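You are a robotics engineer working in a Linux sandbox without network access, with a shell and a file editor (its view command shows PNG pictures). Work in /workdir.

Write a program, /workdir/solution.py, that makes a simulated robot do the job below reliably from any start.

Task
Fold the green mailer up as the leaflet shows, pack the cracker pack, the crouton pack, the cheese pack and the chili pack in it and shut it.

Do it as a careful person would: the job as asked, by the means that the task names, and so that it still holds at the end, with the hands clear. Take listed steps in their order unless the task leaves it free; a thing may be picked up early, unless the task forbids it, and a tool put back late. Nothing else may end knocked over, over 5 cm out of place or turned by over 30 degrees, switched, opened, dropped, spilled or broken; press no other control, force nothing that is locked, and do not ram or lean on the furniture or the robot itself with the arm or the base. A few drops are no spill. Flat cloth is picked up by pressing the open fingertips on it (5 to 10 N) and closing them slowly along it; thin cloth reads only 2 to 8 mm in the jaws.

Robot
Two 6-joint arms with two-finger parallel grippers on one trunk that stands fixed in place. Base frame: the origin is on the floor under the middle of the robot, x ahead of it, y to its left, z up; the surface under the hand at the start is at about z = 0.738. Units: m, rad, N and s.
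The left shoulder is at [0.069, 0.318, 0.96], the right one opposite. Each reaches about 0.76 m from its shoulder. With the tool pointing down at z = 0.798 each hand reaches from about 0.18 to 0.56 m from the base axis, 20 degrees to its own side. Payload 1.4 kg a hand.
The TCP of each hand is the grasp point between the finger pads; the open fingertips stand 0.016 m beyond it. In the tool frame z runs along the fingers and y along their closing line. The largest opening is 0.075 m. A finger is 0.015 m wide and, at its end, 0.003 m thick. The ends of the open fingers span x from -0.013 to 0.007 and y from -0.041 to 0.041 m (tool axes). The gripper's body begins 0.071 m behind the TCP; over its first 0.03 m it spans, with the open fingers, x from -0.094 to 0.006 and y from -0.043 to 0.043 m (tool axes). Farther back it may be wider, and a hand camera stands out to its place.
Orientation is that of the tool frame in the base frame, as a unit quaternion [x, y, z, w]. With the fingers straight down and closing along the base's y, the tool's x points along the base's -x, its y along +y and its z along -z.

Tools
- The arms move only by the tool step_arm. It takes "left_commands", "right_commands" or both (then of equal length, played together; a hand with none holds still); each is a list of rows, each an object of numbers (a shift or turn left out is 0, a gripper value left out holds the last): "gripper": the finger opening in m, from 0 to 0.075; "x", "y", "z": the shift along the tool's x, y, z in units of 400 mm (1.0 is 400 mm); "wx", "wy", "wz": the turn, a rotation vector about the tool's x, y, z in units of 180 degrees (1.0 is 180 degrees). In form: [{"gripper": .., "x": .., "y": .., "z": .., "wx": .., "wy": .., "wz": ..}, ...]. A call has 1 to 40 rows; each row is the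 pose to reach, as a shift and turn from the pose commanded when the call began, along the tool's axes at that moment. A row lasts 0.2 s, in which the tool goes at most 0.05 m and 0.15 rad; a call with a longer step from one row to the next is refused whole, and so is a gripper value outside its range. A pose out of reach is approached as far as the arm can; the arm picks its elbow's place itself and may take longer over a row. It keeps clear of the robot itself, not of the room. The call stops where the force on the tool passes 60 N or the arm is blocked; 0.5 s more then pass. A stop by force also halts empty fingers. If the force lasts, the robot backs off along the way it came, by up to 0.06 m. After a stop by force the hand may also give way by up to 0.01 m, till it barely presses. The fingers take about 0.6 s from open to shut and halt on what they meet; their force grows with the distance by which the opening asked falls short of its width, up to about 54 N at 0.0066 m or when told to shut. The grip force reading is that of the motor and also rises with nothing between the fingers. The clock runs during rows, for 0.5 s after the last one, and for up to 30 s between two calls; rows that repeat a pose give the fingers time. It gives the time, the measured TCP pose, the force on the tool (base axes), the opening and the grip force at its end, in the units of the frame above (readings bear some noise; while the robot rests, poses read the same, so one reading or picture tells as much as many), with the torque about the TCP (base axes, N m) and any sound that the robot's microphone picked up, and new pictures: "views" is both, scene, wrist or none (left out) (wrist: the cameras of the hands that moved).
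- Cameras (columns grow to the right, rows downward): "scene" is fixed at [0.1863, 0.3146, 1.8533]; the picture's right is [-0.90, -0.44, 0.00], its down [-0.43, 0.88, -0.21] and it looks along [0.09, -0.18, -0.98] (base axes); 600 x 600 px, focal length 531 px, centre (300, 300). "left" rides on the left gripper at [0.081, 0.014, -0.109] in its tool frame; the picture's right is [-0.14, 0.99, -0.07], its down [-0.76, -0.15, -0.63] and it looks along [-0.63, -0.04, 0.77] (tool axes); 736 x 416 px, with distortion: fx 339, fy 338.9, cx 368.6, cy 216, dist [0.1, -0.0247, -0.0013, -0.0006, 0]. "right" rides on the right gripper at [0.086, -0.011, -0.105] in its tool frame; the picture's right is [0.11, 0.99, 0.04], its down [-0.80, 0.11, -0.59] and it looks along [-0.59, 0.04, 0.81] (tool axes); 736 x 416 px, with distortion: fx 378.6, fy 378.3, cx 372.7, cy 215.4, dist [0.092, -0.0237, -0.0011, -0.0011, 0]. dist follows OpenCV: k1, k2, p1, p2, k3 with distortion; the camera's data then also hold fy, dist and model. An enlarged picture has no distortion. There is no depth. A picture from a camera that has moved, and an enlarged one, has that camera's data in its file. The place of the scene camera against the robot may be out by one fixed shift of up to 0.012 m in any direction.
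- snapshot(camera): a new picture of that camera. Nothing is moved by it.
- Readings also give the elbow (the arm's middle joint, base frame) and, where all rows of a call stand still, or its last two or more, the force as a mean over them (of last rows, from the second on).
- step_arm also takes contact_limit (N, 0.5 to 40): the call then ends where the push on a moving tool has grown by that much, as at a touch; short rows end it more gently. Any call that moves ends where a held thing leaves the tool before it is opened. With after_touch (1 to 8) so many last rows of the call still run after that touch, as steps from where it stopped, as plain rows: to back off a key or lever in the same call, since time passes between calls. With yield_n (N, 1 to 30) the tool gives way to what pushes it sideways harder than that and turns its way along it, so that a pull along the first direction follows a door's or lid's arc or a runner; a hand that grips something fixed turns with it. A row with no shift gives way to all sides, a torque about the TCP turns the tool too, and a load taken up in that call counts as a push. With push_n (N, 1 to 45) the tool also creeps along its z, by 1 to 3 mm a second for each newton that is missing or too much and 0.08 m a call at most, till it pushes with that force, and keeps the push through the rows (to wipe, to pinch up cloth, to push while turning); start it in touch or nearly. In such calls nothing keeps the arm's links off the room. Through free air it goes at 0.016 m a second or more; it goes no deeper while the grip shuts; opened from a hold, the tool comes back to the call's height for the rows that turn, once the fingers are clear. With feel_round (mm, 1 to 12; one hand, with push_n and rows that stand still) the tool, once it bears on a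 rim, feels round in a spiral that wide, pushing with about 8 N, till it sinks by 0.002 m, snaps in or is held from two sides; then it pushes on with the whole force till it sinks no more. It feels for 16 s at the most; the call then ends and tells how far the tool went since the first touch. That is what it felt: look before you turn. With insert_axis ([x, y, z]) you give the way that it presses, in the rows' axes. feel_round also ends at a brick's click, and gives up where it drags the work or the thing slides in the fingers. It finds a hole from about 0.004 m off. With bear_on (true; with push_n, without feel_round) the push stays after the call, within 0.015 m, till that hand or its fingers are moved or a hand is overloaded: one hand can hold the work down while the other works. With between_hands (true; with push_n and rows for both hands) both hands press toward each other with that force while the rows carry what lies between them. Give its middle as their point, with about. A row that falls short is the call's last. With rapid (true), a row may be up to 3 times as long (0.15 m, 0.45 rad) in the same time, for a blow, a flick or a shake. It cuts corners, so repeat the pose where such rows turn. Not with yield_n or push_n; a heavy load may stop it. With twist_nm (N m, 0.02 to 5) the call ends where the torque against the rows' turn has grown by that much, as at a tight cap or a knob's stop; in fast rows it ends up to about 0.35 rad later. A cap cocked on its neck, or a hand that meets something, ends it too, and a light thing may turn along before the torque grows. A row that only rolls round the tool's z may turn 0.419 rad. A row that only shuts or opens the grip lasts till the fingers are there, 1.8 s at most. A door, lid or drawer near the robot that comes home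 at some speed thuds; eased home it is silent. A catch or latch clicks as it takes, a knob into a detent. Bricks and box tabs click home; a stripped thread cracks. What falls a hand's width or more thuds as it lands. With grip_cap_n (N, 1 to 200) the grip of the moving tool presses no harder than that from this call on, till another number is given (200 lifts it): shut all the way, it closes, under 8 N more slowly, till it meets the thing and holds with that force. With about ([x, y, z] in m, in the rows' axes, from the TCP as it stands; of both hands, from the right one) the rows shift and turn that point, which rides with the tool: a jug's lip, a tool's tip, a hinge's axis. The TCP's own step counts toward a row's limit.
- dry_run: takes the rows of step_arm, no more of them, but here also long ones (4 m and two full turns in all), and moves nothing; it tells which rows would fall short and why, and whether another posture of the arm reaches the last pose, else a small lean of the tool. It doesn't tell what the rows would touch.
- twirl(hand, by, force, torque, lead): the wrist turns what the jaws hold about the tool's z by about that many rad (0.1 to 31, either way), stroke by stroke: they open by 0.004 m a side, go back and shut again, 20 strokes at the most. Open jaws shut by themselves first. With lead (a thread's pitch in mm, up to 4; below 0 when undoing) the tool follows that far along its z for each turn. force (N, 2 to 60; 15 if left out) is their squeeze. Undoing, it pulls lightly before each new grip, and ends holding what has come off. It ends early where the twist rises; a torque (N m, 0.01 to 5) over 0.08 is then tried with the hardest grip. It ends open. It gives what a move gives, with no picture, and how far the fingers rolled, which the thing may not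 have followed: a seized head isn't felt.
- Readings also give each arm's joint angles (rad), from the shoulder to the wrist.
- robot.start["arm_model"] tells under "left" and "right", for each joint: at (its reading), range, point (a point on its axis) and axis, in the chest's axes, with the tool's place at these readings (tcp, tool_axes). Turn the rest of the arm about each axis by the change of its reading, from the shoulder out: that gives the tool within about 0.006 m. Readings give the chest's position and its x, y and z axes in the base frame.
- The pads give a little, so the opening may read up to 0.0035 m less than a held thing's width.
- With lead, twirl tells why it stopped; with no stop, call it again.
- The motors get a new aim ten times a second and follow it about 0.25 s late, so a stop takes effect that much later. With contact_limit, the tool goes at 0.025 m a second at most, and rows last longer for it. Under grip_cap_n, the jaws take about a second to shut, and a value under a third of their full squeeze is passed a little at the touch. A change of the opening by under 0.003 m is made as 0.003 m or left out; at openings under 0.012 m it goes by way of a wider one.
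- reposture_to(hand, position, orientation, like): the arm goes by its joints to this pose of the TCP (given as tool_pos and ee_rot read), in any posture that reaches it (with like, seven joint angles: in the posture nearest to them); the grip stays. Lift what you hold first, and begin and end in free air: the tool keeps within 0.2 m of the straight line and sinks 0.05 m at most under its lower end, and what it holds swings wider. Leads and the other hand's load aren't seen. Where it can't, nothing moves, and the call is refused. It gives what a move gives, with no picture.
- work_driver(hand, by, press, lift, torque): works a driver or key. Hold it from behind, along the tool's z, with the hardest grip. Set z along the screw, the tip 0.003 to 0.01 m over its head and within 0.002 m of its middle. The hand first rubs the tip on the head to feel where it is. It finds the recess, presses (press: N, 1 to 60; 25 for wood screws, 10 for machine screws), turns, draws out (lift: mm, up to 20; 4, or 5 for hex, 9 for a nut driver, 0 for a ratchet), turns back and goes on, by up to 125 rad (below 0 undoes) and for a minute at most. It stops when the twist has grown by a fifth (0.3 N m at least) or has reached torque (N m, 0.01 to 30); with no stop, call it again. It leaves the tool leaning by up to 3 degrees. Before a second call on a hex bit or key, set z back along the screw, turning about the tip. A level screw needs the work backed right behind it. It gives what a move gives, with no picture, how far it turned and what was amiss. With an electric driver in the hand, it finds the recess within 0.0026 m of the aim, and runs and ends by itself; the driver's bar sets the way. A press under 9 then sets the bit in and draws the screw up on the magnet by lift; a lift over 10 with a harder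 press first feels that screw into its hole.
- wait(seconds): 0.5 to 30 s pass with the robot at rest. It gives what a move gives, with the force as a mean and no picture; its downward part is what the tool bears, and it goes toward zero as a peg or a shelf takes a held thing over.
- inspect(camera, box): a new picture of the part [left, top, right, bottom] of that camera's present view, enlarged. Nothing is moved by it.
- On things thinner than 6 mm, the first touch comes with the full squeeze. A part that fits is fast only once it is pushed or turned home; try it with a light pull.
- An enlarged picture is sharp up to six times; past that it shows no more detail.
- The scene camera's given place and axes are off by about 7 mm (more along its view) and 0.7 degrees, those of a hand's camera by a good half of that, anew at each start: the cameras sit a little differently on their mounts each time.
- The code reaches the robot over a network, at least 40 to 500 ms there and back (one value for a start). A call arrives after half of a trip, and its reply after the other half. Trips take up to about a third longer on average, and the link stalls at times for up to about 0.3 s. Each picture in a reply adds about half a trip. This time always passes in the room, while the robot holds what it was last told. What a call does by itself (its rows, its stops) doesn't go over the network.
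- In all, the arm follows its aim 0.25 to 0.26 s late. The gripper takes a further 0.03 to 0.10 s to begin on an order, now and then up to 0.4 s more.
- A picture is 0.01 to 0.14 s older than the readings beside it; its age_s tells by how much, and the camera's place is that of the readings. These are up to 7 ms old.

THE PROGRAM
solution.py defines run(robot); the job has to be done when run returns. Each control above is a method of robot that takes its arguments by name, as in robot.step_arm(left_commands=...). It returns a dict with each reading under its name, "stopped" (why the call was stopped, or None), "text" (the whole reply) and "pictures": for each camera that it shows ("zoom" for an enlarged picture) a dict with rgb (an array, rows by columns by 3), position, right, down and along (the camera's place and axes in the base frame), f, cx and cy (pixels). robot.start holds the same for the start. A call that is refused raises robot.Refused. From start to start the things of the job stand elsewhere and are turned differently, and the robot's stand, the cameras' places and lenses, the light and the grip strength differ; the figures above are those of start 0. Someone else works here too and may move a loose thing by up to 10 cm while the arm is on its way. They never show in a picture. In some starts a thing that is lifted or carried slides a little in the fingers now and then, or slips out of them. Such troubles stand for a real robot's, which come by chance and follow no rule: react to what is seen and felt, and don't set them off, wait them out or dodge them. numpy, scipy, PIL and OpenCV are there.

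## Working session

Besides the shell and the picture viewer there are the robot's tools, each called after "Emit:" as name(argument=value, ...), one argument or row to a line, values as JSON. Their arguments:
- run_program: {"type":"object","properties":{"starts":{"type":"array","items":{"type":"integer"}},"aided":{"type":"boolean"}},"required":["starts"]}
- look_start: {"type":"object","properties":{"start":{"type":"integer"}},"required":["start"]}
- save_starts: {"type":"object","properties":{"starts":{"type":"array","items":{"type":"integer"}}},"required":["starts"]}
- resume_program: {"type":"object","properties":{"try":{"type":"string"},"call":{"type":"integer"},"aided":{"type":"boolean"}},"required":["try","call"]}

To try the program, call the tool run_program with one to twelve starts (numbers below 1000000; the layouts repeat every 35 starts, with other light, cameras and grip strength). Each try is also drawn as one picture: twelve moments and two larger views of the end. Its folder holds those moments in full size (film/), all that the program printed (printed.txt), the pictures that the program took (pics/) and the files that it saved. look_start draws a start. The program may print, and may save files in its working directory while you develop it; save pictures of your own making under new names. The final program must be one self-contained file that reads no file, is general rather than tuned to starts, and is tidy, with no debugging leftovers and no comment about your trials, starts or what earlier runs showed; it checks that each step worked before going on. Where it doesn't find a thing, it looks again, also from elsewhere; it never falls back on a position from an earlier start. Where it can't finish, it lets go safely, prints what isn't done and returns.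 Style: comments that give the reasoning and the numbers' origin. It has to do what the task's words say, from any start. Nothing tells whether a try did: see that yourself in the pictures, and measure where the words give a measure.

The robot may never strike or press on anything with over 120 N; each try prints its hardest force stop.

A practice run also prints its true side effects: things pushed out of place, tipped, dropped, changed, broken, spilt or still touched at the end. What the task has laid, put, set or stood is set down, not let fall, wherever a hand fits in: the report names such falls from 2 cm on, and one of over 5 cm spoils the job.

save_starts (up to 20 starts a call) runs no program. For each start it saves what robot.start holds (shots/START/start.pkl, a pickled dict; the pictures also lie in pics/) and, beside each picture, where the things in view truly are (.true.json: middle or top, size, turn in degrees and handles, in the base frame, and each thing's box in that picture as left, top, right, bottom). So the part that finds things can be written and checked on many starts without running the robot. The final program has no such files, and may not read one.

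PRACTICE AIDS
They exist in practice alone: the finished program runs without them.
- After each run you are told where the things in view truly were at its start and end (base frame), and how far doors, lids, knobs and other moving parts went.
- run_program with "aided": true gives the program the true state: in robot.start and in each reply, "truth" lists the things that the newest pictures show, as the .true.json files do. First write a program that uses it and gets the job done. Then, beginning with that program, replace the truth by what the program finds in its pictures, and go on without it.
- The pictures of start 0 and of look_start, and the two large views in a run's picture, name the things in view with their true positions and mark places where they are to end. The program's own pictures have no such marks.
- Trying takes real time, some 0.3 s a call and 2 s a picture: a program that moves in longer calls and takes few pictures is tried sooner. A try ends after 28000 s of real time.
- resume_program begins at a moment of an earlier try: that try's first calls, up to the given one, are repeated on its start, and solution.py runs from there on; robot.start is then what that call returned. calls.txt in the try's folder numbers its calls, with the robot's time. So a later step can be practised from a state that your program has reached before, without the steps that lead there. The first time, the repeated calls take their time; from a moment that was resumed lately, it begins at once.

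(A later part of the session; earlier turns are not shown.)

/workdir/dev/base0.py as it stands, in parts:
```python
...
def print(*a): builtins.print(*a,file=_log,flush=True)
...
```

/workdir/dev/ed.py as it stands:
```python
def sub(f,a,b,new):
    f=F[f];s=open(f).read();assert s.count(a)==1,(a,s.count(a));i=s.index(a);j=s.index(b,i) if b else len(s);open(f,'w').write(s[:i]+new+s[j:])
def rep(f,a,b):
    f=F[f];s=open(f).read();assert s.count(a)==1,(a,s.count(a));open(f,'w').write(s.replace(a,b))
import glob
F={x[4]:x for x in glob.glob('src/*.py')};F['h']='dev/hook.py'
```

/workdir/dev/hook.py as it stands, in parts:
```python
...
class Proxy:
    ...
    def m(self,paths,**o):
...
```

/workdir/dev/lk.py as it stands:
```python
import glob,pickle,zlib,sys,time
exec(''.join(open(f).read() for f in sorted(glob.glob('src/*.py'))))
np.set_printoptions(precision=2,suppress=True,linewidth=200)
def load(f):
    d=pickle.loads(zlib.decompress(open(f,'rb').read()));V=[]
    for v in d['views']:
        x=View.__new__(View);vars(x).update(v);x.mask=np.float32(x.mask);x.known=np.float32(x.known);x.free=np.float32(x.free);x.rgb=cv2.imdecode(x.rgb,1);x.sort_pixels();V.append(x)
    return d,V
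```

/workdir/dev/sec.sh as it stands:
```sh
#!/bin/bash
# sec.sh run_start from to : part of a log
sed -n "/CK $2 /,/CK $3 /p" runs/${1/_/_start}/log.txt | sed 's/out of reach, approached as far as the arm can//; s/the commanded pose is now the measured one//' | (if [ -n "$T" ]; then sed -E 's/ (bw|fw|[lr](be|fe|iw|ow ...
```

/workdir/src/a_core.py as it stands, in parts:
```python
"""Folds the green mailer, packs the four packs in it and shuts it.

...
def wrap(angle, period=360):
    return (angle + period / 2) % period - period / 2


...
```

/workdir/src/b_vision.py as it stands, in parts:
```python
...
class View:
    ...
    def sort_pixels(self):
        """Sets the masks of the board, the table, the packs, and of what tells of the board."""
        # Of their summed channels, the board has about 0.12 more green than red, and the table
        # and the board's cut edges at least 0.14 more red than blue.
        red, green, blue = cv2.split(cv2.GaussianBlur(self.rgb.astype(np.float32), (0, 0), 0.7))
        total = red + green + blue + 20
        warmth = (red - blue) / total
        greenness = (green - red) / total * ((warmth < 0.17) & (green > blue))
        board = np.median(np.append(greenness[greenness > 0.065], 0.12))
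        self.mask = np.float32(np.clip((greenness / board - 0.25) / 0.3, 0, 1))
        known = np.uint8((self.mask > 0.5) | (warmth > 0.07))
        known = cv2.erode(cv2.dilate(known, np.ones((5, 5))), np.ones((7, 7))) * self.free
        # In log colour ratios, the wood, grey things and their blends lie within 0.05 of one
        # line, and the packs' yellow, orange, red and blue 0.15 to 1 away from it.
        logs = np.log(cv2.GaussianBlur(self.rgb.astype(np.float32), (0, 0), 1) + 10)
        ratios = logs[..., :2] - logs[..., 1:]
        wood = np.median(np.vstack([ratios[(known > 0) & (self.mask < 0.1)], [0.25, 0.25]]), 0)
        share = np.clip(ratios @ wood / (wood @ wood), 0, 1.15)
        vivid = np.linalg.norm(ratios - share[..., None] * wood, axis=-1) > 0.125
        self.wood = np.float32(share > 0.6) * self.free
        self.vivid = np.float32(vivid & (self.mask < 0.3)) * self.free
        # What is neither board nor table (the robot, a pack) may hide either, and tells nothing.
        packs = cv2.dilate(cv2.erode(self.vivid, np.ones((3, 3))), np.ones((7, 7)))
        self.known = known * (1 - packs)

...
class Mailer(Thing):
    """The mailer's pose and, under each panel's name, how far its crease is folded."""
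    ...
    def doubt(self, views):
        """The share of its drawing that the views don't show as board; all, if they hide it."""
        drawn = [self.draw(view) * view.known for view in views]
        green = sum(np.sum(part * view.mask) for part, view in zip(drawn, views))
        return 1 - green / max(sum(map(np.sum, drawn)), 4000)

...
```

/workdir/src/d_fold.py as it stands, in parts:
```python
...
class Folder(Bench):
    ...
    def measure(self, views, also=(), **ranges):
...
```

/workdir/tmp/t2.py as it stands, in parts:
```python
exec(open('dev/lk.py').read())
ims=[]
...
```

```bash
cd /workdir && cut -c1-170 runs/030*/log.txt | head -30; grep -n "hold_down" tmp/src_060/d_fold.py | head; ls runs/030*/; bash dev/sec.sh 061_0 lsR tray | cut -c1-150
```

```text
 #132 hold_down:5 r tip[3 -8 -2] off[3 -3 -5] w0 F[-0.8 0.4 -25.6] d(-2 -1 1) 
LOOK 0.3s #134 t=259 est(365.9 1.9 -87.3) d(0.1 2.1 -3.1 1.3) tilt0 
 #138 prise:14 l tip[-27 -85 2] off[-2 5 0] w75 F[0.3 6.3 1.1] d(-2 0 1) 
 #139 prise:16 l tip[-19 -26 51] off[6 41 1] w75 F[0.1 -0.9 2.9] d(-2 2 0) 
LOOK 0.2s #142 t=274 est(369.3 3.0 -87.4) d(-1.3 1.0 -3.1 0.4) tilt0 fw=0/3 
 #147 prise:14 l tip[-24 -86 2] off[1 4 0] w75 F[0.1 7.3 -3.5] d(-1 -1 0) 
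 #148 prise:16 l tip[-14 -22 51] off[11 45 4] w75 F[0. 0. -0.4] d(0 3 0) 
LOOK 0.2s #151 t=290 est(373.9 2.3 -87.7) d(-1.9 0.7 -3.1 0.7) tilt0 
 #154 prise:14 l tip[-26 -86 2] off[-1 3 0] w75 F[0.1 6.8 -0.7] d(-1 -2 1) 
 #155 prise:16 l tip[-15 -28 51] off[10 39 0] w75 F[-0.3 0.8 0.4] d(-1 0 1) fw=7
LOOK 0.3s #158 t=305 est(375.5 2.1 -88.1) d(-1.5 0.9 -3.1 1.1) tilt0 fw=7/8 
 #161 prise:14 l tip[-25 -85 3] off[0 4 0] w75 F[0. 6.7 -1.2] d(-1 -1 1) fw=7
 #162 prise:16 l tip[-26 -69 34] off[-1 -2 -8] w75 F[-0.2 7.4 0.1] d(0 2 0) fw=38
LOOK 0.2s #165 t=320 est(379.4 1.5 -88.6) d(-1.4 1.5 -3.1 0.6) tilt0 fw=16/17 
 #170 hold_down:5 r tip[27 34 -1] off[2 -1 -4] w0 F[-0. 0.4 -24.7] d(0 -7 2) fw=15
LOOK 0.2s #172 t=333 est(374.3 0.1 -88.2) d(-2.3 0.9 -3.1 1.2) tilt0 fw=15/15 
 #176 fold_over:15 l tip[-20 -31 39] off[5 3 2] w0 F[-0.8 2.4 -1.6] d(-2 -1 0) fw=134
 #177 fold_over:23 l tip[-20 -31 39] off[5 4 1] w0 F[-0.7 2.1 -1.5] d(-2 -1 0) fw=134
 #178 fold_over:23 l tip[-20 -31 39] off[5 3 1] w0 F[-0.7 1.7 -1.1] d(-2 -1 0) fw=134
 #179 fold_over:23 l tip[-20 -31 39] off[5 3 2] w0 F[-0.8 1.4 -0.8] d(-2 -1 0) fw=134
 #180 fold_over:23 l tip[-20 -31 39] off[5 3 2] w0 F[-0.7 1.2 -0.9] d(-2 -1 0) fw=134
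 #181 fold_over:23 l tip[-20 -31 39] off[5 3 2] w0 F[-0.7 0.9 -0.7] d(-2 -1 0) fw=134
 #182 fold_over:23 l tip[-20 -31 39] off[5 3 2] w0 F[-0.7 0.8 -0.9] d(-2 -1 0) fw=134
 #183 fold_over:23 l tip[-21 -33 39] off[4 1 2] w0 F[-0.6 0.8 -0.8] d(-2 -1 0) fw=133
 #184 fold_over:23 l tip[-21 -33 39] off[4 1 2] w0 F[-0.6 0.9 -0.8] d(-2 -1 0) fw=133
 #185 fold_over:23 l tip[-21 -33 39] off[4 1 2] w0 F[-0.6 0.9 -0.8] d(-2 -1 0) fw=133
 #186 fold_over:23 l tip[-21 -33 39] off[4 1 2] w0 F[-0.6 0.9 -0.8] d(-2 -1 0) fw=133
 #187 fold_over:23 l tip[-21 -33 39] off[4 1 2] w0 F[-0.6 1. -0.8] d(-2 -1 0) fw=133
 #188 fold_over:23 l tip[-21 -33 39] off[4 1 2] w0 F[-0.6 1. -0.9] d(-2 -1 0) fw=133
 #189 fold_over:23 l tip[-21 -33 39] off[4 1 2] w0 F[-0.6 1. -0.9] d(-2 -1 0) fw=133
52:    def hold_down(self, side, x, y, posture=LEANING, press=20):
146:        self.hold_down(RIGHT, 18, 30, LOW, 32)
151:        self.hold_down(-side, *((0, 90) if side == LEFT else (-55, 90, STEEP)))     # clear of the left ear, once that stands
264:        self.hold_down(-side, 0, 0, HIGH, 24)
calls.txt
ck_fw.pkl
film
film.png
log.txt
ov_134_look.jpg
ov_142_look.jpg
ov_151_look.jpg
ov_158_look.jpg
ov_165_look.jpg
ov_172_look.jpg
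ov_193_look.jpg
ov_214_look.jpg
ov_224_look.jpg
ov_228_look.jpg
ov_232_look.jpg
ov_236_look.jpg
pics
printed.txt
solution.py
CK lsR #462 t=1045 est(367.4 -5.3 -90.9) d(-8.4 0.3 -0.6 -0.1) tilt0 fw=81/78 lfe=94/87 lbe=?/94 low=43/45 lwt=29/25 liw=1/0 rfe=92/91 rbe=92/90 row=4
LOOK 1.1s #465 t=1047 est(365.3 -5.8 -91.1) d(-6.3 0.8 -0.6 0.1) tilt0 fw=81/80 lfe=94/87 lbe=?/94 low=43/45 lwt=29/23 liw=1/4 rfe=92/91 rbe=92/90 row
 #471 back_wall:25 l tip[-100 96 37] off[0 2 3] w31 F[0.2 -0.2 -2.3] d(-1 -6 0) fw=81 lbe=95 lfe=94 liw=1 low=43 lwt=29 riw=1
 #472 pinch:3 l tip[-100 95 36] off[0 1 2] w2 F[0.3 -0.1 -1.7] d(0 -6 0) fw=81 lbe=91 lfe=94 liw=1 low=43 lwt=29 riw=1
 #473 back_wall:28 l tip[-100 96 35] off[0 2 1] w2 F[0.3 -0.3 -6.2] d(0 -6 0) fw=81 lbe=91 lfe=94 liw=1 low=43 lwt=29 riw=1
 #478 back_wall:25 r tip[99 95 35] off[-1 1 2] w30 F[-0. -0.1 -1.4] d(0 -6 0) lbe=91 low=43 lwt=29 rbe=92 riw=1 row=46 rwt=27
 #479 pinch:3 r tip[100 95 34] off[0 1 0] w2 F[-0. -0.1 -0.1] d(0 -6 0) lbe=91 low=43 lwt=29 rbe=91 riw=1 row=46 rwt=27
 #480 back_wall:28 r tip[100 95 33] off[0 1 -1] w2 F[0.1 -0. -3.5] d(0 -6 0) lbe=91 low=43 lwt=29 rbe=90 riw=1 row=46 rwt=27
 #481 back_wall:32 l tip[-99 66 48] off[1 0 2] w2 F[0.4 1.8 -6.4] d(0 -7 0) lbe=90 lfe=94 liw=1 low=43 lwt=29 rbe=90 rfe=92 riw=1 row=46 rwt=27
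 #482 back_wall:23 l tip[-100 56 48] off[0 1 2] w30 F[0.1 -0.2 -1.1] d(0 -7 0) lbe=90 liw=1 low=43 lwt=29 rbe=90 rfe=92 riw=1 row=46 rwt=27
 #483 pinch:3 l tip[-100 57 48] off[0 1 1] w2 F[0.1 -0.2 -0.6] d(0 -7 0) lbe=91 liw=1 low=43 lwt=29 rbe=90 rfe=92 riw=1 row=46 rwt=27
 #484 back_wall:28 l tip[-100 58 47] off[0 3 1] w2 F[0.2 -0.6 -5.4] d(-1 -7 0) lbe=91 liw=1 low=43 lwt=29 rbe=90 rfe=92 riw=1 row=46 rwt=27
 #485 back_wall:23 r tip[98 55 46] off[-2 0 0] w30 F[0.2 0.2 0.2] d(-1 -7 0) lbe=91 liw=1 low=43 lwt=29 rbe=90 rfe=92 riw=1 row=46 rwt=27
 #486 pinch:3 r tip[99 55 45] off[-1 -1 -1] w2 F[0.1 0.2 0.9] d(-3 -7 0) lbe=91 liw=1 low=43 lwt=29 rbe=90 rfe=92 riw=1 row=46 rwt=27
 #487 back_wall:28 r tip[99 56 44] off[-1 1 -2] w2 F[0.3 0.1 -2.9] d(-2 -7 0) lbe=91 liw=1 low=43 lwt=29 rbe=90 rfe=92 riw=1 row=46 rwt=27
 #488 back_wall:32 l tip[-100 29 28] off[0 3 3] w2 F[0.4 0.4 -4.7] d(-1 -6 -1) lbe=91 lfe=94 liw=1 low=43 lwt=29 rbe=89 rfe=92 riw=1 row=46 rwt=27
 #489 back_wall:23 l tip[-99 23 26] off[1 0 1] w30 F[0.1 0.5 -1.4] d(-4 -1 -3) lbe=91 lfe=94 liw=1 low=43 lwt=29 rbe=87 rfe=92 riw=1 row=46 rwt=27
 #490 pinch:3 l tip[-99 23 26] off[1 1 1] w2 F[0.2 0.5 -1.5] d(-4 -1 -3) lbe=95 lfe=94 liw=1 low=43 lwt=29 rbe=87 rfe=92 riw=1 row=46 rwt=27
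 #491 back_wall:28 l tip[-100 24 25] off[0 1 0] w2 F[0.2 0.4 -5.2] d(-5 0 -4) lbe=94 lfe=94 liw=1 low=43 lwt=29 rbe=86 rfe=92 riw=1 row=46 rwt=27
 #492 back_wall:23 r tip[98 21 25] off[-2 -2 0] w30 F[0.3 0.1 -0.4] d(-2 4 -1) lbe=92 lfe=93 liw=1 low=43 lwt=29 rbe=86 rfe=92 riw=1 row=46 rwt=27
 #493 pinch:3 r tip[100 21 25] off[0 -2 0] w2 F[0.1 0. -0.2] d(-3 4 -1) lbe=92 lfe=93 liw=1 low=43 lwt=29 rbe=88 rfe=92 riw=1 row=46 rwt=27
 #494 back_wall:28 r tip[99 20 25] off[-1 -3 0] w2 F[0.3 0.3 -4.3] d(-3 4 -1) lbe=92 lfe=93 liw=1 low=43 lwt=29 rbe=88 rfe=92 riw=1 row=46 rwt=27
 #495 back_wall:32 l tip[-100 20 33] off[0 -4 10] w2 F[1.3 6. -11.1] d(-3 4 -1) TILT9 lbe=92 lfe=93 liw=1 low=43 lwt=29 rbe=88 rfe=92 riw=1 row=46 rwt
 #496 pin_ears:12 r tip[96 35 20] off[-3 -1 9] w30 F[-1.8 6.2 -18.8] d(-5 11 2) TILT4 lbe=91 lfe=91 liw=1 low=43 lwt=29 rbe=88 rfe=95 riw=1 row=28 rwt
 #497 ease_back:13 r tip[96 36 21] off[-3 0 6] w30 F[-1. 3.8 -16.6] d(-5 11 2) TILT4 lbe=91 lfe=91 liw=1 low=43 lwt=29 rbe=88 rfe=95 riw=1 row=28 rwt=
 #498 ease_back:13 r tip[96 35 21] off[-3 1 3] w30 F[-0.6 2.5 -15. ] d(-5 11 2) TILT4 lbe=91 lfe=91 liw=1 low=43 lwt=29 rbe=88 rfe=95 riw=1 row=28 rwt
 #499 ease_back:13 r tip[96 35 20] off[-3 0 -1] w30 F[0.2 0.2 -11.4] d(-5 11 1) TILT4 lbe=91 lfe=91 liw=1 low=43 lwt=29 rbe=88 rfe=95 riw=1 row=26 rwt
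 #500 ease_back:13 r tip[97 31 19] off[-2 -3 -6] w30 F[0.7 -0.1 -9.2] d(-4 9 1) TILT4 lbe=91 lfe=91 liw=1 low=43 lwt=29 rbe=88 rfe=93 riw=1 row=23 rwt
 #501 ease_back:13 r tip[100 26 19] off[1 -6 -9] w30 F[1. -0.6 -7.2] d(-2 7 -1) TILT4 lbe=91 lfe=91 liw=1 low=43 lwt=29 rbe=88 rfe=90 riw=1 row=20 rwt
 #502 ease_back:13 r tip[100 26 18] off[1 -7 -7] w30 F[0.6 0.6 -8.6] d(-2 7 -1) TILT4 lbe=91 lfe=91 liw=1 low=43 lwt=29 rbe=88 rfe=90 riw=1 row=20 rwt
 #503 ease_back:13 r tip[100 26 18] off[1 -7 -5] w30 F[0.2 1.6 -9.6] d(-2 7 -1) TILT4 lbe=91 lfe=91 liw=1 low=43 lwt=29 rbe=88 rfe=90 riw=1 row=20 rwt
 #504 ease_back:13 r tip[100 27 18] off[1 -7 -4] w30 F[-0.2 2.4 -10.6] d(-2 7 -1) TILT4 lbe=91 lfe=91 liw=1 low=43 lwt=29 rbe=88 rfe=91 riw=1 row=20 r
 #505 ease_back:13 l tip[-101 22 24] off[-1 -2 0] w2 F[0.2 1. -4.7] d(-2 6 -1) TILT3 lbe=91 lfe=91 liw=1 low=43 lwt=29 rbe=88 rfe=91 riw=1 row=25 rwt=
 #506 ease_back:13 l tip[-101 21 21] off[-1 -4 -5] w2 F[-0.2 0. -2.5] d(-2 3 -1) lbe=91 lfe=91 liw=1 low=43 lwt=29 rbe=88 rfe=91 riw=1 row=32 rwt=26
 #507 ease_back:13 l tip[-100 24 22] off[0 -2 -5] w2 F[-0.4 -1.2 -1.6] d(-1 5 -1) lbe=92 lfe=92 liw=1 low=43 lwt=29 rbe=88 rfe=92 riw=1 row=32 rwt=26
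 #508 ease_back:13 l tip[-100 26 24] off[0 -1 -4] w2 F[-0.2 -0.6 -2.6] d(-1 5 -2) lbe=92 lfe=92 liw=1 low=43 lwt=29 rbe=88 rfe=92 riw=1 row=32 rwt=26
 #509 ease_back:13 l tip[-100 26 26] off[0 -2 -4] w2 F[-0.2 -0.2 -3.1] d(-1 5 -1) lbe=92 lfe=92 liw=1 low=43 lwt=29 rbe=88 rfe=92 riw=1 row=32 rwt=26
 #510 ease_back:13 l tip[-100 27 28] off[0 -2 -3] w2 F[-0.2 -0.3 -2.8] d(-1 5 -1) lbe=92 lfe=92 liw=1 low=43 lwt=29 rbe=88 rfe=92 riw=1 row=32 rwt=26
 #511 ease_back:13 l tip[-99 28 30] off[1 -2 -3] w2 F[-0.2 0. -3.6] d(-1 5 -1) lbe=92 lfe=92 liw=1 low=43 lwt=29 rbe=88 rfe=92 riw=1 row=32 rwt=26
 #512 ease_back:13 l tip[-100 29 32] off[0 -2 -2] w2 F[-0.1 0. -3.6] d(-1 5 -1) lbe=91 lfe=92 liw=1 low=43 lwt=29 rbe=88 rfe=92 riw=1 row=32 rwt=26
 #513 pinch:3 r tip[100 26 16] off[1 -8 -6] w2 F[0.7 1.2 -7.3] d(-4 3 -3) lbe=93 lfe=92 liw=1 low=43 lwt=29 rbe=87 rfe=86 riw=1 row=33 rwt=26
 #514 let_go:4 l tip[-102 29 32] off[0 0 0] w25 F[0.1 0.3 -0.8] d(-4 3 -3) lbe=93 lfe=92 liw=1 low=43 lwt=29 rbe=87 rfe=86 riw=1 row=33 rwt=26
LOOK 0.5s #518 t=1146 est(402.9 2.9 -93.4) d(-4.9 2.1 -0.6 1.4) tilt0 fw=88/64 bw=81/77 l=-1/0 lfe=?/87 lbe=93/94 low=?/45 lwt=?/23 liw=?/4 rfe=86/91 
 #520 let_go:4 r tip[98 25 19] off[-3 1 3] w25 F[0. 1.1 -1.8] d(0 -8 2) bw=44 fw=86 lfe=92 rbe=88 rfe=84 riw=1 rlw=-1 row=33 rwt=26
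LOOK 1.1s #525 t=1157 est(401.7 2.2 -91.4) d(-6.7 1.8 -0.6 0.4) tilt0 fw=81/65 bw=?/45 lfe=92/87 lbe=?/94 low=43/44 lwt=29/29 liw=1/-3 rfe=85/91 rbe=8
 #529 back_wall:25 l tip[-101 51 45] off[-1 -2 0] w31 F[0.1 0.2 0.9] d(-2 -7 0) bw=44 fw=81 lbe=93 lfe=92 liw=1 low=43 lwt=29 rbe=88
 #530 pinch:3 l tip[-101 51 45] off[-1 -2 -1] w2 F[0.2 0.3 1.1] d(-2 -7 0) bw=44 fw=81 lbe=90 lfe=92 liw=1 low=43 lwt=29 rbe=88
 #531 back_wall:28 l tip[-102 52 44] off[-2 0 -2] w2 F[0.2 -0. -3.4] d(-2 -7 0) bw=44 fw=81 lbe=91 lfe=92 liw=1 low=43 lwt=29 rbe=88
 #537 back_wall:25 r tip[100 54 49] off[0 2 3] w30 F[-0.2 -0.3 -1.3] d(-2 -6 0) lbe=91 lfe=92 liw=1 low=43 lwt=29 rbe=88 rfe=85 riw=1 row=33 rwt=26
 #538 pinch:3 r tip[100 54 48] off[0 1 3] w2 F[-0.1 -0.2 -1.6] d(-2 -6 0) lbe=91 lfe=92 liw=1 low=43 lwt=29 rbe=90 rfe=85 riw=1 row=33 rwt=26
 #539 back_wall:28 r tip[100 54 47] off[0 2 1] w2 F[-0. -0.2 -5.1] d(-2 -6 0) lbe=91 lfe=92 liw=1 low=43 lwt=29 rbe=90 rfe=85 riw=1 row=33 rwt=26
 #540 back_wall:32 l tip[-101 27 23] off[-1 1 -3] w2 F[-0.3 -2. -1.7] d(-1 -3 1) lbe=90 lfe=92 liw=1 low=43 lwt=29 rbe=91 rfe=85 riw=1 row=33 rwt=26
 #541 back_wall:23 l tip[-102 20 23] off[-2 -3 -2] w30 F[-0. -0.8 2.2] d(-3 1 -1) lbe=89 lfe=92 liw=1 low=41 lwt=28 rbe=88 rfe=85 riw=1 row=33 rwt=26
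 #542 pinch:3 l tip[-102 20 23] off[-2 -2 -2] w2 F[-0.1 -1.1 2.6] d(-3 1 -1) lbe=92 lfe=92 liw=1 low=41 lwt=28 rbe=88 rfe=85 riw=1 row=33 rwt=26
 #543 back_wall:28 l tip[-102 21 22] off[-2 -2 -2] w2 F[-0.1 -0.9 -1.7] d(-4 2 -2) lbe=92 lfe=92 liw=1 low=41 lwt=28 rbe=88 rfe=85 riw=1 row=33 rwt=26
 #544 back_wall:23 r tip[100 23 27] off[0 0 2] w30 F[0. -0.2 -0.3] d(-2 5 0) lbe=91 lfe=92 liw=1 low=41 lwt=28 rbe=88 rfe=85 riw=1 row=33 rwt=26
 #545 pinch:3 r tip[100 23 27] off[0 0 2] w2 F[-0.1 0.1 -0.8] d(-2 5 0) lbe=91 lfe=92 liw=1 low=41 lwt=28 rbe=90 rfe=85 riw=1 row=33 rwt=26
 #546 back_wall:28 r tip[99 22 26] off[-1 0 1] w2 F[0. 0.6 -5.5] d(-2 5 0) lbe=90 lfe=92 liw=1 low=41 lwt=28 rbe=90 rfe=85 riw=1 row=33 rwt=26
 #547 back_wall:32 l tip[-99 19 31] off[1 -4 7] w2 F[0.8 4.7 -10. ] d(-1 7 0) TILT9 lbe=91 lfe=91 liw=1 low=41 lwt=28 rbe=88 rfe=82 riw=1 row=33 rwt=2
 #548 pin_ears:12 r tip[100 31 17] off[1 -4 6] w30 F[-2. 6.1 -17.2] d(-10 26 5) TILT9 lbe=90 lfe=90 liw=1 low=41 lwt=28 rbe=88 rfe=77 riw=1 row=9 rwt=
 #549 ease_back:13 r tip[100 31 17] off[1 -4 3] w30 F[-1.4 4.2 -14.9] d(-10 26 5) TILT9 lbe=90 lfe=90 liw=1 low=41 lwt=28 rbe=88 rfe=77 riw=1 row=9 rw
 #550 ease_back:13 r tip[100 32 17] off[1 -3 -1] w30 F[-0.8 2.4 -13. ] d(-10 26 5) TILT8 lbe=90 lfe=90 liw=1 low=41 lwt=28 rbe=88 rfe=77 riw=1 row=9 r
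 #551 ease_back:13 r tip[100 31 17] off[1 -3 -4] w30 F[-0.2 0.8 -10.2] d(-10 26 5) TILT8 lbe=90 lfe=90 liw=1 low=41 lwt=28 rbe=88 rfe=77 riw=1 row=8 r
 #552 ease_back:13 r tip[102 28 16] off[3 -5 -8] w30 F[0.2 -0.5 -7.1] d(-8 24 4) TILT8 lbe=90 lfe=90 liw=1 low=41 lwt=28 rbe=88 rfe=77 riw=1 row=6 rwt
 #553 ease_back:13 r tip[104 23 16] off[5 -9 -13] w30 F[0.6 -1.2 -4.8] d(-6 21 3) TILT8 lbe=90 lfe=90 liw=1 low=41 lwt=28 rbe=88 rfe=77 riw=1 row=5 rw
 #554 ease_back:13 r tip[104 23 15] off[5 -10 -11] w30 F[0.3 -0.3 -5.9] d(-6 21 3) TILT8 lbe=90 lfe=90 liw=1 low=41 lwt=28 rbe=88 rfe=77 riw=1 row=5 r
 #555 ease_back:13 r tip[104 23 15] off[5 -10 -10] w30 F[0. 0.6 -6.9] d(-6 21 3) TILT8 lbe=90 lfe=90 liw=1 low=41 lwt=28 rbe=88 rfe=77 riw=1 row=5 rwt
 #556 ease_back:13 r tip[104 23 15] off[5 -10 -8] w30 F[-0.2 1.6 -8. ] d(-6 21 3) TILT8 lbe=90 lfe=90 liw=1 low=41 lwt=28 rbe=88 rfe=77 riw=1 row=5 rw
 #557 ease_back:13 r tip[104 23 15] off[5 -11 -7] w30 F[-0.5 2.4 -8.9] d(-6 21 3) TILT8 lbe=90 lfe=90 liw=1 low=41 lwt=28 rbe=88 rfe=77 riw=1 row=5 rw
 #558 ease_back:13 r tip[104 23 15] off[5 -11 -5] w30 F[-0.8 3.3 -9.9] d(-6 21 3) TILT8 lbe=90 lfe=90 liw=1 low=41 lwt=28 rbe=88 rfe=77 riw=1 row=5 rw
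 #559 ease_back:13 r tip[104 24 15] off[5 -11 -4] w30 F[-1.1 3.9 -10.6] d(-6 22 3) TILT8 lbe=90 lfe=90 liw=1 low=41 lwt=28 rbe=88 rfe=77 riw=1 row=5 r
 #560 ease_back:13 l tip[-105 28 27] off[-5 4 2] w2 F[0.7 -1.2 -2.9] d(-6 22 3) TILT7 lbe=90 lfe=90 liw=1 low=41 lwt=28 rbe=88 rfe=76 riw=1 row=8 rwt=
 #561 ease_back:13 l tip[-106 28 25] off[-6 3 -1] w2 F[0.4 -2.3 -1.1] d(-7 22 4) TILT5 lbe=90 lfe=89 liw=1 low=41 lwt=28 rbe=88 rfe=76 riw=1 row=14 rw
 #562 ease_back:13 l tip[-108 24 21] off[-8 -1 -6] w2 F[0.2 -3.1 1.7] d(-7 19 5) TILT2 lbe=88 lfe=88 liw=1 low=41 lwt=28 rbe=88 rfe=75 riw=1 row=16 rw
 #563 ease_back:13 l tip[-108 23 20] off[-8 -4 -8] w2 F[0. -2.9 2.4] d(-7 17 5) lbe=88 lfe=88 liw=1 low=41 lwt=28 rbe=88 rfe=74 riw=1 row=16 rwt=26
 #564 ease_back:13 l tip[-108 24 22] off[-8 -4 -8] w2 F[0. -2.7 2.6] d(-7 17 5) lbe=88 lfe=88 liw=1 low=41 lwt=28 rbe=88 rfe=74 riw=1 row=16 rwt=26
 #565 ease_back:13 l tip[-108 26 24] off[-8 -3 -7] w2 F[0.1 -2.2 1.9] d(-7 18 4) lbe=88 lfe=88 liw=1 low=41 lwt=28 rbe=88 rfe=75 riw=1 row=16 rwt=26
 #566 ease_back:13 l tip[-106 28 25] off[-6 -1 -7] w2 F[-0.1 -2.6 2.4] d(-6 19 4) lbe=89 lfe=88 liw=1 low=41 lwt=28 rbe=88 rfe=75 riw=1 row=16 rwt=26
 #567 ease_back:13 l tip[-105 30 27] off[-5 0 -6] w2 F[0.1 -1.8 0.9] d(-6 19 4) lbe=89 lfe=88 liw=1 low=41 lwt=28 rbe=88 rfe=76 riw=1 row=16 rwt=26
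 #568 pinch:3 r tip[103 33 19] off[4 -2 0] w2 F[-0.9 0.6 -9.4] d(-5 18 3) lbe=89 lfe=88 liw=1 low=41 lwt=28 rbe=82 rfe=82 riw=1 row=16 rwt=26
 #569 let_go:4 l tip[-107 28 25] off[-2 -2 -2] w25 F[0. -0.7 2.2] d(-5 18 3) lbe=89 lfe=88 liw=1 low=41 lwt=28 rbe=82 rfe=83 riw=1 row=16 rwt=26
LOOK 0.4s #573 t=1243 est(419.9 5.7 -88.6) d(-6.9 -0.7 -0.6 2.6) tilt0 fw=86/86 bw=83/78 l=-1/0 lfe=88/87 lbe=?/94 low=?/44 lwt=?/29 liw=?/-3 rfe=84/9
 #576 roll_side:17 l tip[-248 25 38] off[1 0 0] w60 F[-1.1 -1.1 1.5] d(0 -7 3) bw=83 fw=86 liw=1 lwt=28 rbe=83 rfe=84 riw=1 rlw=-1 row=16 rwt=26
 #578 roll_side:18 l tip[-77 33 32] off[7 8 12] w42 F[0.9 -0.4 -3.4] d(5 -0 1) lbe=94 lfe=96 liw=68 low=91 lwt=72 rbe=87 rfe=88 riw=1 row=16 rwt=26
   > 579 stopped in row 20 (left hand): the held thing left the tool; 
 #582 move:46 l tip[-96 30 19] off[4 5 7] w8 F[0.6 1.4 -19. ] d(6 1 1) lbe=90 lfe=90 liw=110 low=90 lwt=70 rbe=85 rfe=86 riw=1 row=16 rwt=26
 #582 roll_side:20 l tip[-96 30 19] off[4 5 7] w8 F[0.6 1.4 -19. ] d(6 1 1) lbe=90 lfe=90 liw=110 low=90 lwt=70 rbe=85 rfe=86 riw=1 row=16 rwt=26
 #583 roll_side:21 l tip[-95 25 12] off[0 0 0] w20 F[-0.3 -0.5 -25.1] d(5 1 1) lbe=90 lfe=90 liw=109 low=90 lwt=70 rbe=85 rfe=86 riw=1 row=16 rwt=26
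 #584 roll_side:20 l tip[-96 32 20] off[4 7 8] w8 F[1.2 2.3 -22. ] d(6 1 -0) lbe=90 lfe=90 liw=112 low=90 lwt=69 rbe=85 rfe=86 riw=1 row=17 rwt=26
 #585 roll_side:21 l tip[-96 26 12] off[-1 1 0] w20 F[-0.4 -1.4 -30.4] d(5 1 -0) lbe=90 lfe=90 liw=90 low=89 lwt=79 rbe=85 rfe=86 riw=1 row=17 rwt=26
 #586 roll_side:20 l tip[-96 32 19] off[4 7 7] w9 F[0.3 -0.2 -17.3] d(4 1 -0) lbe=90 lfe=90 liw=110 low=90 lwt=70 rbe=85 rfe=86 riw=1 row=17 rwt=26
   > 587 heard: click, click
 #587 roll_side:21 l tip[-97 26 10] off[-1 1 -2] w20 F[-0.7 -2.3 -33.5] d(4 1 -0) lbe=90 lfe=90 liw=92 low=90 lwt=88 rbe=86 rfe=87 riw=1 row=17 rwt=26
 #588 roll_side:23 l tip[-97 34 19] off[3 9 7] w9 F[0.6 -0.2 -14.2] d(4 1 -0) lbe=90 lfe=90 liw=90 low=90 lwt=90 rbe=86 rfe=87 riw=1 row=17 rwt=26
 #589 let_go:4 r tip[107 9 20] off[0 1 1] w25 F[-0.1 -0.1 0.2] d(4 1 -0) lbe=90 lfe=90 liw=90 low=90 lwt=90 rbe=87 rfe=87 riw=1 row=17 rwt=26
CK lw #592 t=1310 est(419.9 5.7 -88.6) d(1.1 -3.7 -0.6 -0.4) tilt0 fw=87/90 bw=86/90 lfe=90/90 lbe=90/90 low=90/90 lwt=90/90 liw=90/90 rfe=?/91 rbe=87
LOOK 0.3s #594 t=1312 est(430.4 1.8 -89.8) d(-9.4 0.2 -0.6 0.8) tilt0 fw=87/90 bw=86/90 l=-1/-8 lfe=90/90 lbe=90/90 low=90/90 lwt=90/90 liw=90/90 rfe=
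 #597 roll_side:17 r tip[249 25 38] off[0 0 0] w60 F[0.1 0.1 0.4] d(-0 -9 1) bw=86 lbe=90 lfe=90 liw=90 low=90 lwt=90 riw=1 row=17 rwt=26
 #598 roll_side:18 r tip[79 32 32] off[-5 7 12] w41 F[-1.2 0. -3.5] d(-3 -6 2) lbe=90 lfe=90 liw=90 low=90 lwt=90 rbe=90 rfe=90 riw=40 row=90 rwt=99
 #599 roll_side:20 r tip[97 25 16] off[-3 0 4] w9 F[-0. 1.6 -14.6] d(-4 -6 2) lbe=90 lfe=90 liw=90 low=90 lwt=90 rbe=90 rfe=90 riw=111 row=90 rwt=69
   > 600 heard: click, click
 #600 roll_side:21 r tip[97 21 9] off[1 -4 -3] w20 F[0.3 1.1 -26.1] d(-2 -6 2) lbe=90 lfe=90 liw=90 low=90 lwt=90 rbe=90 rfe=90 riw=88 row=90 rwt=91
 #601 roll_side:23 r tip[98 27 16] off[-2 2 4] w9 F[-0.8 2.6 -15.4] d(-3 -6 2) lbe=90 lfe=90 liw=90 low=90 lwt=90 rbe=90 rfe=90 riw=89 row=90 rwt=92
 #602 let_go:4 l tip[-104 23 21] off[1 2 2] w25 F[0.1 0.4 -1. ] d(-3 -6 2) lbe=90 lfe=90 liw=90 low=90 lwt=89 rbe=90 rfe=90 riw=89 row=90 rwt=92
 #605 let_go:4 r tip[96 28 18] off[-1 1 2] w25 F[-0.2 1. -1.7] d(-3 -6 2) bw=89 fw=89 liw=90 rbe=90 rfe=90 riw=88 rlw=-1 row=90 rwt=91
LOOK 0.4s #610 t=1359 est(433.3 5.2 -87.7) d(-9.3 -0.2 -0.6 -0.3) tilt0 fw=?/90 bw=?/90 l=?/-3 lfe=90/90 lbe=?/90 low=90/90 lwt=89/90 liw=90/90 rfe=90
CK tray #611 t=1362 est(433.3 5.2 -87.7) d(-9.3 -0.2 -0.6 -0.3) tilt0 fw=?/90 bw=?/90 l=?/-3 lfe=90/90 lbe=?/90 low=90/90 lwt=89/90 liw=90/90 rfe=90/9
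```

```bash
cd /workdir && ls runs/061_start0/ov_* | tr '\n' ' ' | sed 's/runs\/061_start0\///g'; python3 -c "
import cv2,numpy as np
a=[cv2.imread('runs/061_start0/ov_%d_look.jpg'%n) for n in (518,573,525,594,261)]
cv2.imwrite('tmp/z.png',np.vstack([np.hstack(a[:2]),a[2],np.hstack(a[3:])]))"
```

```text
ov_180_look.jpg ov_190_look.jpg ov_203_look.jpg ov_216_look.jpg ov_229_look.jpg ov_236_look.jpg ov_249_look.jpg ov_261_look.jpg ov_271_look.jpg ov_283_look.jpg ov_292_look.jpg ov_304_look.jpg ov_312_look.jpg ov_318_look.jpg ov_326_look.jpg ov_334_look.jpg ov_340_look.jpg ov_349_look.jpg ov_357_look.jpg ov_365_look.jpg ov_376_look.jpg ov_386_look.jpg ov_394_look.jpg ov_404_look.jpg ov_413_look.jpg ov_420_look.jpg ov_430_look.jpg ov_439_look.jpg ov_447_look.jpg ov_459_look.jpg ov_465_look.jpg ov_518_look.jpg ov_525_look.jpg ov_573_look.jpg ov_594_look.jpg ov_610_look.jpg ov_635_look.jpg ov_647_look.jpg ov_664_look.jpg ov_686_look.jpg ov_700_look.jpg ov_730_look.jpg ov_743_look.jpg ov_755_look.jpg ov_769_look.jpg ov_791_look.jpg 
```

View /workdir/tmp/z.png

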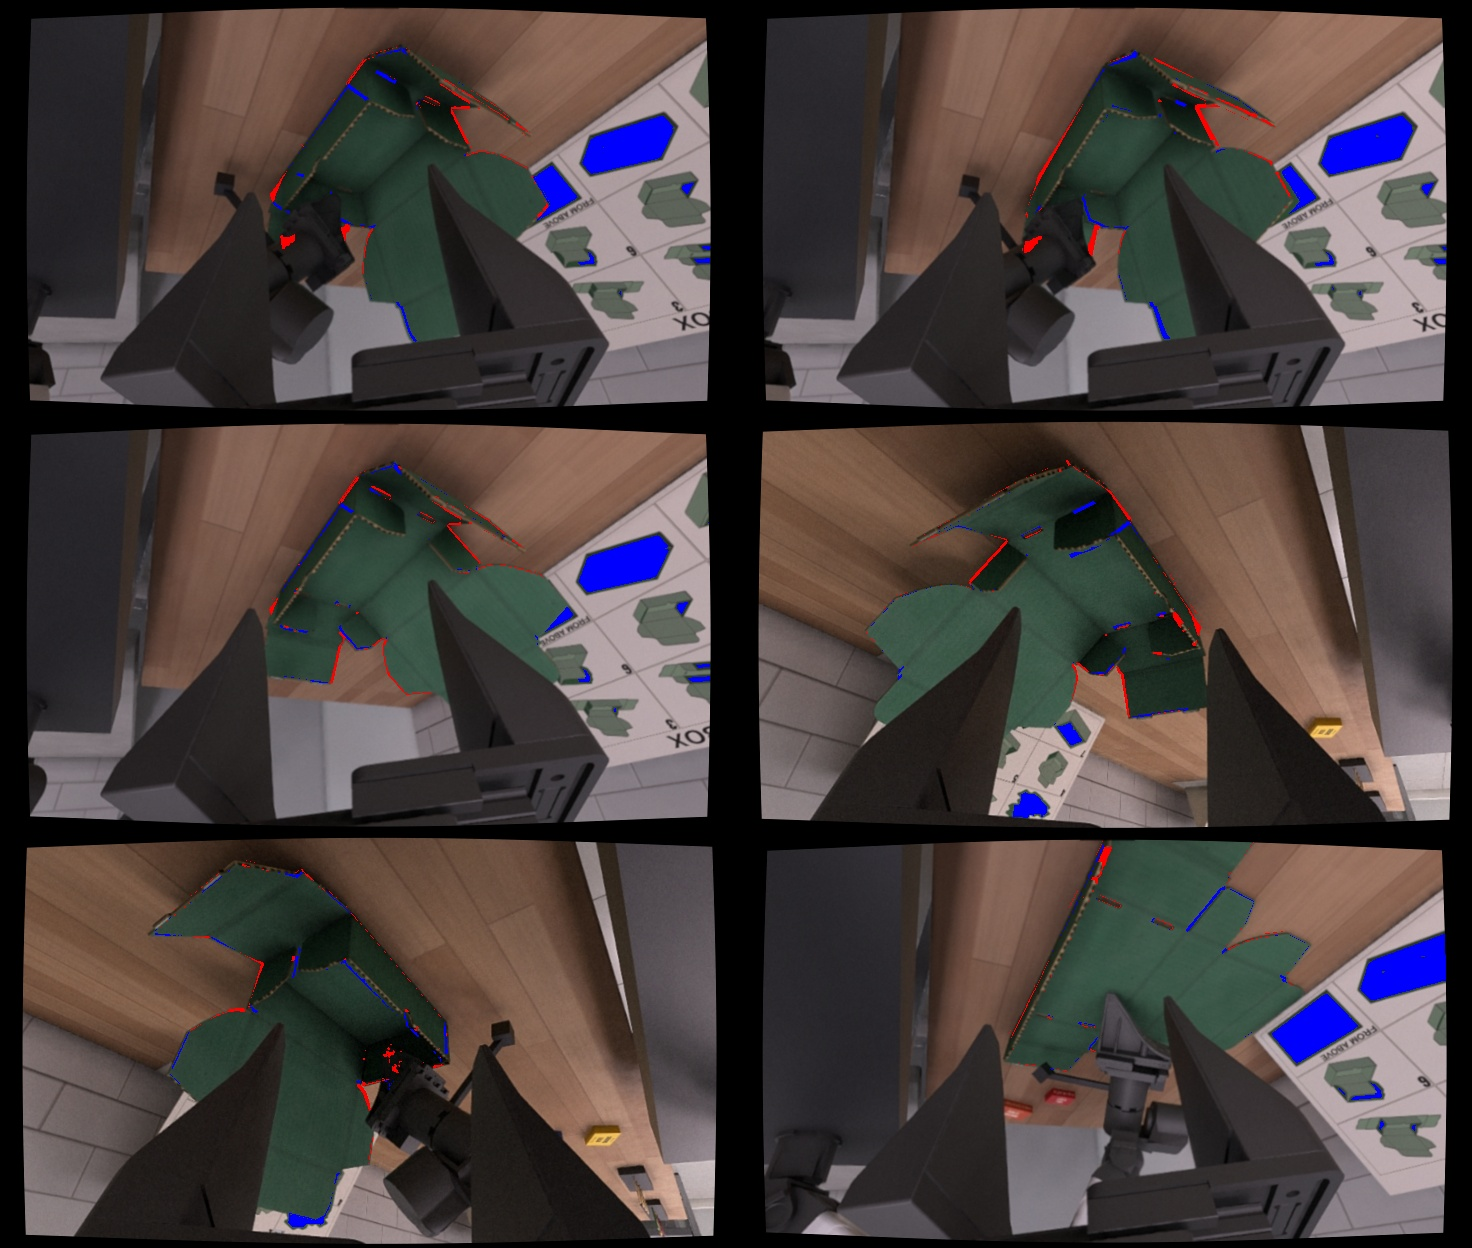

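```bash
cd /workdir && cat > tmp/ev.py <<'E'
import sys
exec(open('dev/lk.py').read())
class J(Folder):
    def __init__(s): pass
def ev(files,show=True):
    E=[]
    for f in files:
        d,V=load(f);j=J();j.mailer=Mailer(d['prior'])
        k=dict(d['k']);also=k.pop('also',None) or (d.get('also') or [()])[0]
        j.measure(V,tuple(also),**k);m=j.mailer;T=d['T']
        names=[n.replace('_',' ') for n in k]+list(also);o=''
        if 'green mailer' in d['fresh']: t=T['green mailer'];o+='d(%.1f %.1f %.1f) '%(t['centre'][0]*1000-m['x'],t['centre'][1]*1000-m['y'],wrap(t['yaw']-m['yaw']))
        for n in names:
            t=T.get('green mailer '+n)
            if t:
                fr='green mailer '+n in d['fresh'];o+='%s=%.0f%s/%.0f(%.0f) '%(''.join(w[0] for w in n.split()),t['now'],'' if fr else '?',m[n],d['post'].get(n,0))
                if fr: E.append(abs(t['now']-m[n]))
        if show: print(f[5:-4].replace('_start','/').replace('lk_',''),len(V),o,'dbt %.2f'%m.doubt(V))
    print('n',len(E),'mean %.2f'%np.mean(E),'p90 %.1f'%np.percentile(E,90),'max %.1f'%np.max(E))
if __name__=='__main__': ev(sorted(sum([glob.glob('runs/%s*/lk_*.pkz'%a) for a in sys.argv[1:]],[])))
E
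python3 - <<'E'
exec(open('dev/lk.py').read())
d,V=load('runs/061_start0/lk_525.pkz');d,W=load('runs/061_start0/lk_769.pkz')
o=[]
for v in (V[0],W[0],W[1]):
    r=[v.rgb[...,::-1]]+[np.uint8(np.dstack([x]*3)*255) for x in (v.mask,v.known,v.vivid)]
    o.append(np.hstack([x[20:280,220:560] for x in r]))
cv2.imwrite('tmp/z.png',np.vstack(o))
E
```

```text
(no output)
```

View /workdir/tmp/z.png

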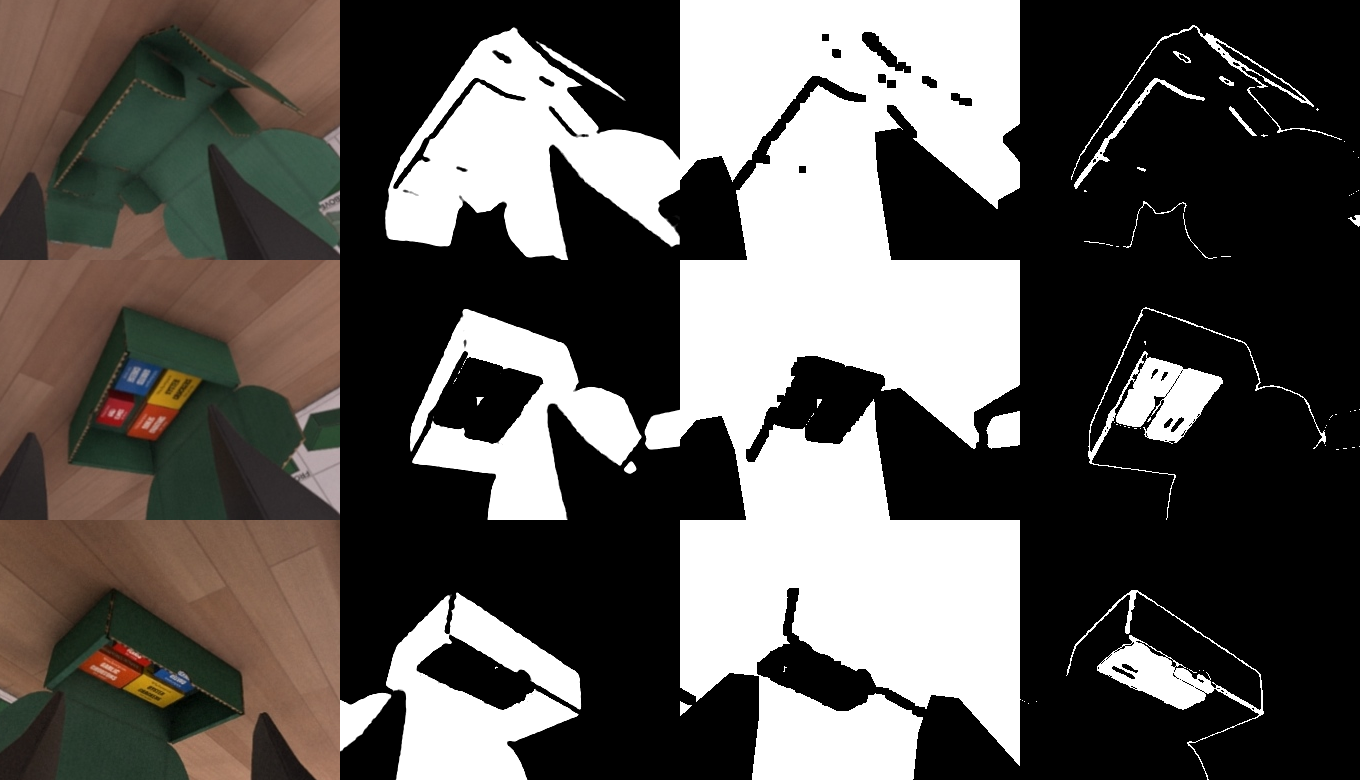

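```bash
cd /workdir && python3 tmp/ev.py 05 06 | tail -1; python3 - <<'E'
exec(open('dev/ed.py').read())
rep('b',"packs = cv2.dilate(cv2.erode(self.vivid, np.ones((3, 3))), np.ones((7, 7)))","packs = cv2.dilate(cv2.erode(self.vivid, np.ones((7, 7))), np.ones((13, 13)))")
E
python3 tmp/ev.py 05 06 | grep -E "=|^n" | grep -vE "061/[38]" | cut -c1-170
```

```text
n 97 mean 3.41 p90 8.1 max 16.0
053/8/388 1 d(-3.8 0.4 0.4) fw=88/87(87) bw=87/86(87) l=-1/-0(-1) row=36?/33(33) rwt=13?/18(17)  dbt 0.02
053/8/401 1 d(-4.1 3.5 -0.1) fw=89/89(88) bw=89/87(88) l=-1/1(1)  dbt 0.01
053/8/407 2 d(-3.7 0.9 1.0) fw=89?/88(88) bw=89?/88(88) l=-1?/2(2)  dbt 0.03
055/8/528 1 d(-2.7 5.1 0.7) tf=34/37(37) l=-0/-0(-1)  dbt 0.01
055/8/546 1 d(-4.6 -10.1 -2.1) l=32/35(35)  dbt 0.09
055/8/560 1 d(-4.3 4.1 -1.0) l=15/9(10) tf=26?/-0(0)  dbt 0.10
057/8/548 1 d(-5.6 -1.4 1.4) l=44/46(47) tf=8/10(9)  dbt 0.09
057/8/558 1 d(-4.4 4.8 2.1) l=24/28(28) tf=18/14(16)  dbt 0.03
058/8/577 1 d(-4.0 6.0 2.3) l=24/28(28) tf=18/16(14)  dbt 0.03
059/8/538 1 d(-5.0 -1.7 1.2) l=46/49(49) tf=1/2(2)  dbt 0.11
059/8/553 2 d(-3.0 2.0 0.7) l=42?/45(45) tf=8/9(9)  dbt 0.08
059/8/572 1 d(-2.8 4.1 1.3) l=59/62(64) tf=16/16(11)  dbt 0.07
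059/8/589 2 d(-2.8 0.8 0.7) l=67/70(71) tf=12/12(97)  dbt 0.08
060/8/571 2 d(-2.1 0.3 0.6) l=66/69(70) tf=9/6(4)  dbt 0.10
060/8/610 2 d(-2.9 0.1 0.2) l=91/95(93) tf=88/87(99)  dbt 0.07
061/0/190 1 d(-6.2 0.1 0.6) fw=12/13(12)  dbt 0.01
061/0/203 1 d(-5.8 -0.3 0.7) fw=12/13(12)  dbt 0.01
061/0/216 1 d(-6.3 0.1 0.6) fw=12/12(12)  dbt 0.01
061/0/229 1 d(-6.7 0.1 0.6) fw=12/12(11)  dbt 0.01
061/0/236 1 d(-5.1 -0.2 0.9) fw=16/19(16)  dbt 0.01
061/0/249 1 d(-6.0 1.2 0.2) fw=14/15(17)  dbt 0.01
061/0/261 1 d(-8.8 1.0 -0.1) fw=79/76(72)  dbt 0.04
061/0/271 1 d(-8.4 1.5 0.1) fw=80/78(72)  dbt 0.03
061/0/283 1 d(-9.1 0.6 0.0) fw=80/78(72)  dbt 0.03
061/0/292 1 d(-9.4 1.9 -0.1) fw=81/78(72)  dbt 0.03
061/0/304 1 d(-8.9 0.6 -0.5) fw=88/86(85)  dbt 0.03
061/0/312 1 d(-7.4 2.6 -0.2) lfe=94/91(87) fw=88/87(85)  dbt 0.02
061/0/318 2 d(-7.2 1.0 0.1) fw=81/79(80)  dbt 0.03
061/0/326 1 d(-7.7 -2.2 0.7) fw=88/86(88)  dbt 0.05
061/0/334 1 d(-7.9 -3.8 0.8) rfe=92/87(91) fw=88/86(88)  dbt 0.05
061/0/340 2 d(-7.3 -1.6 0.4) fw=81/80(78)  dbt 0.03
061/0/357 1 d(-8.5 4.7 -0.4) lbe=12/10(10)  dbt 0.03
061/0/365 1 d(-9.3 3.0 -0.4) lbe=19/18(18)  dbt 0.03
061/0/376 1 d(-8.4 4.0 -0.2) lbe=95/96(94)  dbt 0.04
061/0/394 1 d(-7.3 -2.0 0.6) rbe=16/14(15)  dbt 0.03
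061/0/404 1 d(-7.3 -3.1 0.6) rbe=92/93(90)  dbt 0.04
061/0/420 1 d(-8.2 4.3 -0.4) low=4/10(13)  dbt 0.04
061/0/430 1 d(-8.6 2.5 0.8) low=43/45(45)  dbt 0.06
061/0/447 1 d(-7.1 -2.7 0.6) row=4/10(11)  dbt 0.04
061/0/459 1 d(-7.7 -1.9 0.1) row=46/48(48)  dbt 0.05
061/0/465 2 d(-6.3 -0.5 0.3) bw=0?/0(-0) low=43/46(45) lwt=29/28(23) liw=1/-4(4) row=46/48(49) rwt=27/25(27) riw=1/0(-2) fw=81/79(80)  dbt 0.06
061/0/518 1 d(-6.5 2.5 1.7) bw=81/77(77) fw=88/88(64)  dbt 0.06
061/0/525 2 d(-8.1 1.1 0.7) bw=44?/46(45) low=43/45(44) lwt=29/30(29) liw=1/-4(-3) row=33/31(31) rwt=26/40(37) riw=1/-9(-5) fw=81/80(65)  dbt 0.05
061/0/573 1 d(-7.8 -0.4 2.3) bw=83/78(78) fw=86/85(86)  dbt 0.08
061/0/594 1 d(-9.7 2.3 -0.7) row=17?/-0(12) rwt=26?/-6(64) riw=1?/87(-34) l=-1/-9(-8)  dbt 0.05
061/0/610 2 d(-8.0 -1.1 -0.1) l=-1?/-4(-3)  dbt 0.04
061/0/647 2 d(-8.2 -1.9 0.6) l=-1?/-4(-3)  dbt 0.05
061/0/664 2 d(-8.8 -1.5 0.8) l=-1?/-4(-4)  dbt 0.04
061/0/700 2 d(-8.6 -1.5 0.3) l=-0/-3(-2)  dbt 0.05
061/0/743 2 d(-7.9 0.3 -0.0) l=-0/-3(-2)  dbt 0.05
061/0/769 2 d(-8.3 0.1 0.1) l=-0/-3(-2)  dbt 0.05
061/0/791 1 d(-15.6 -12.7 -1.8) l=43/33(33)  dbt 0.12
n 97 mean 2.85 p90 6.3 max 13.7
```

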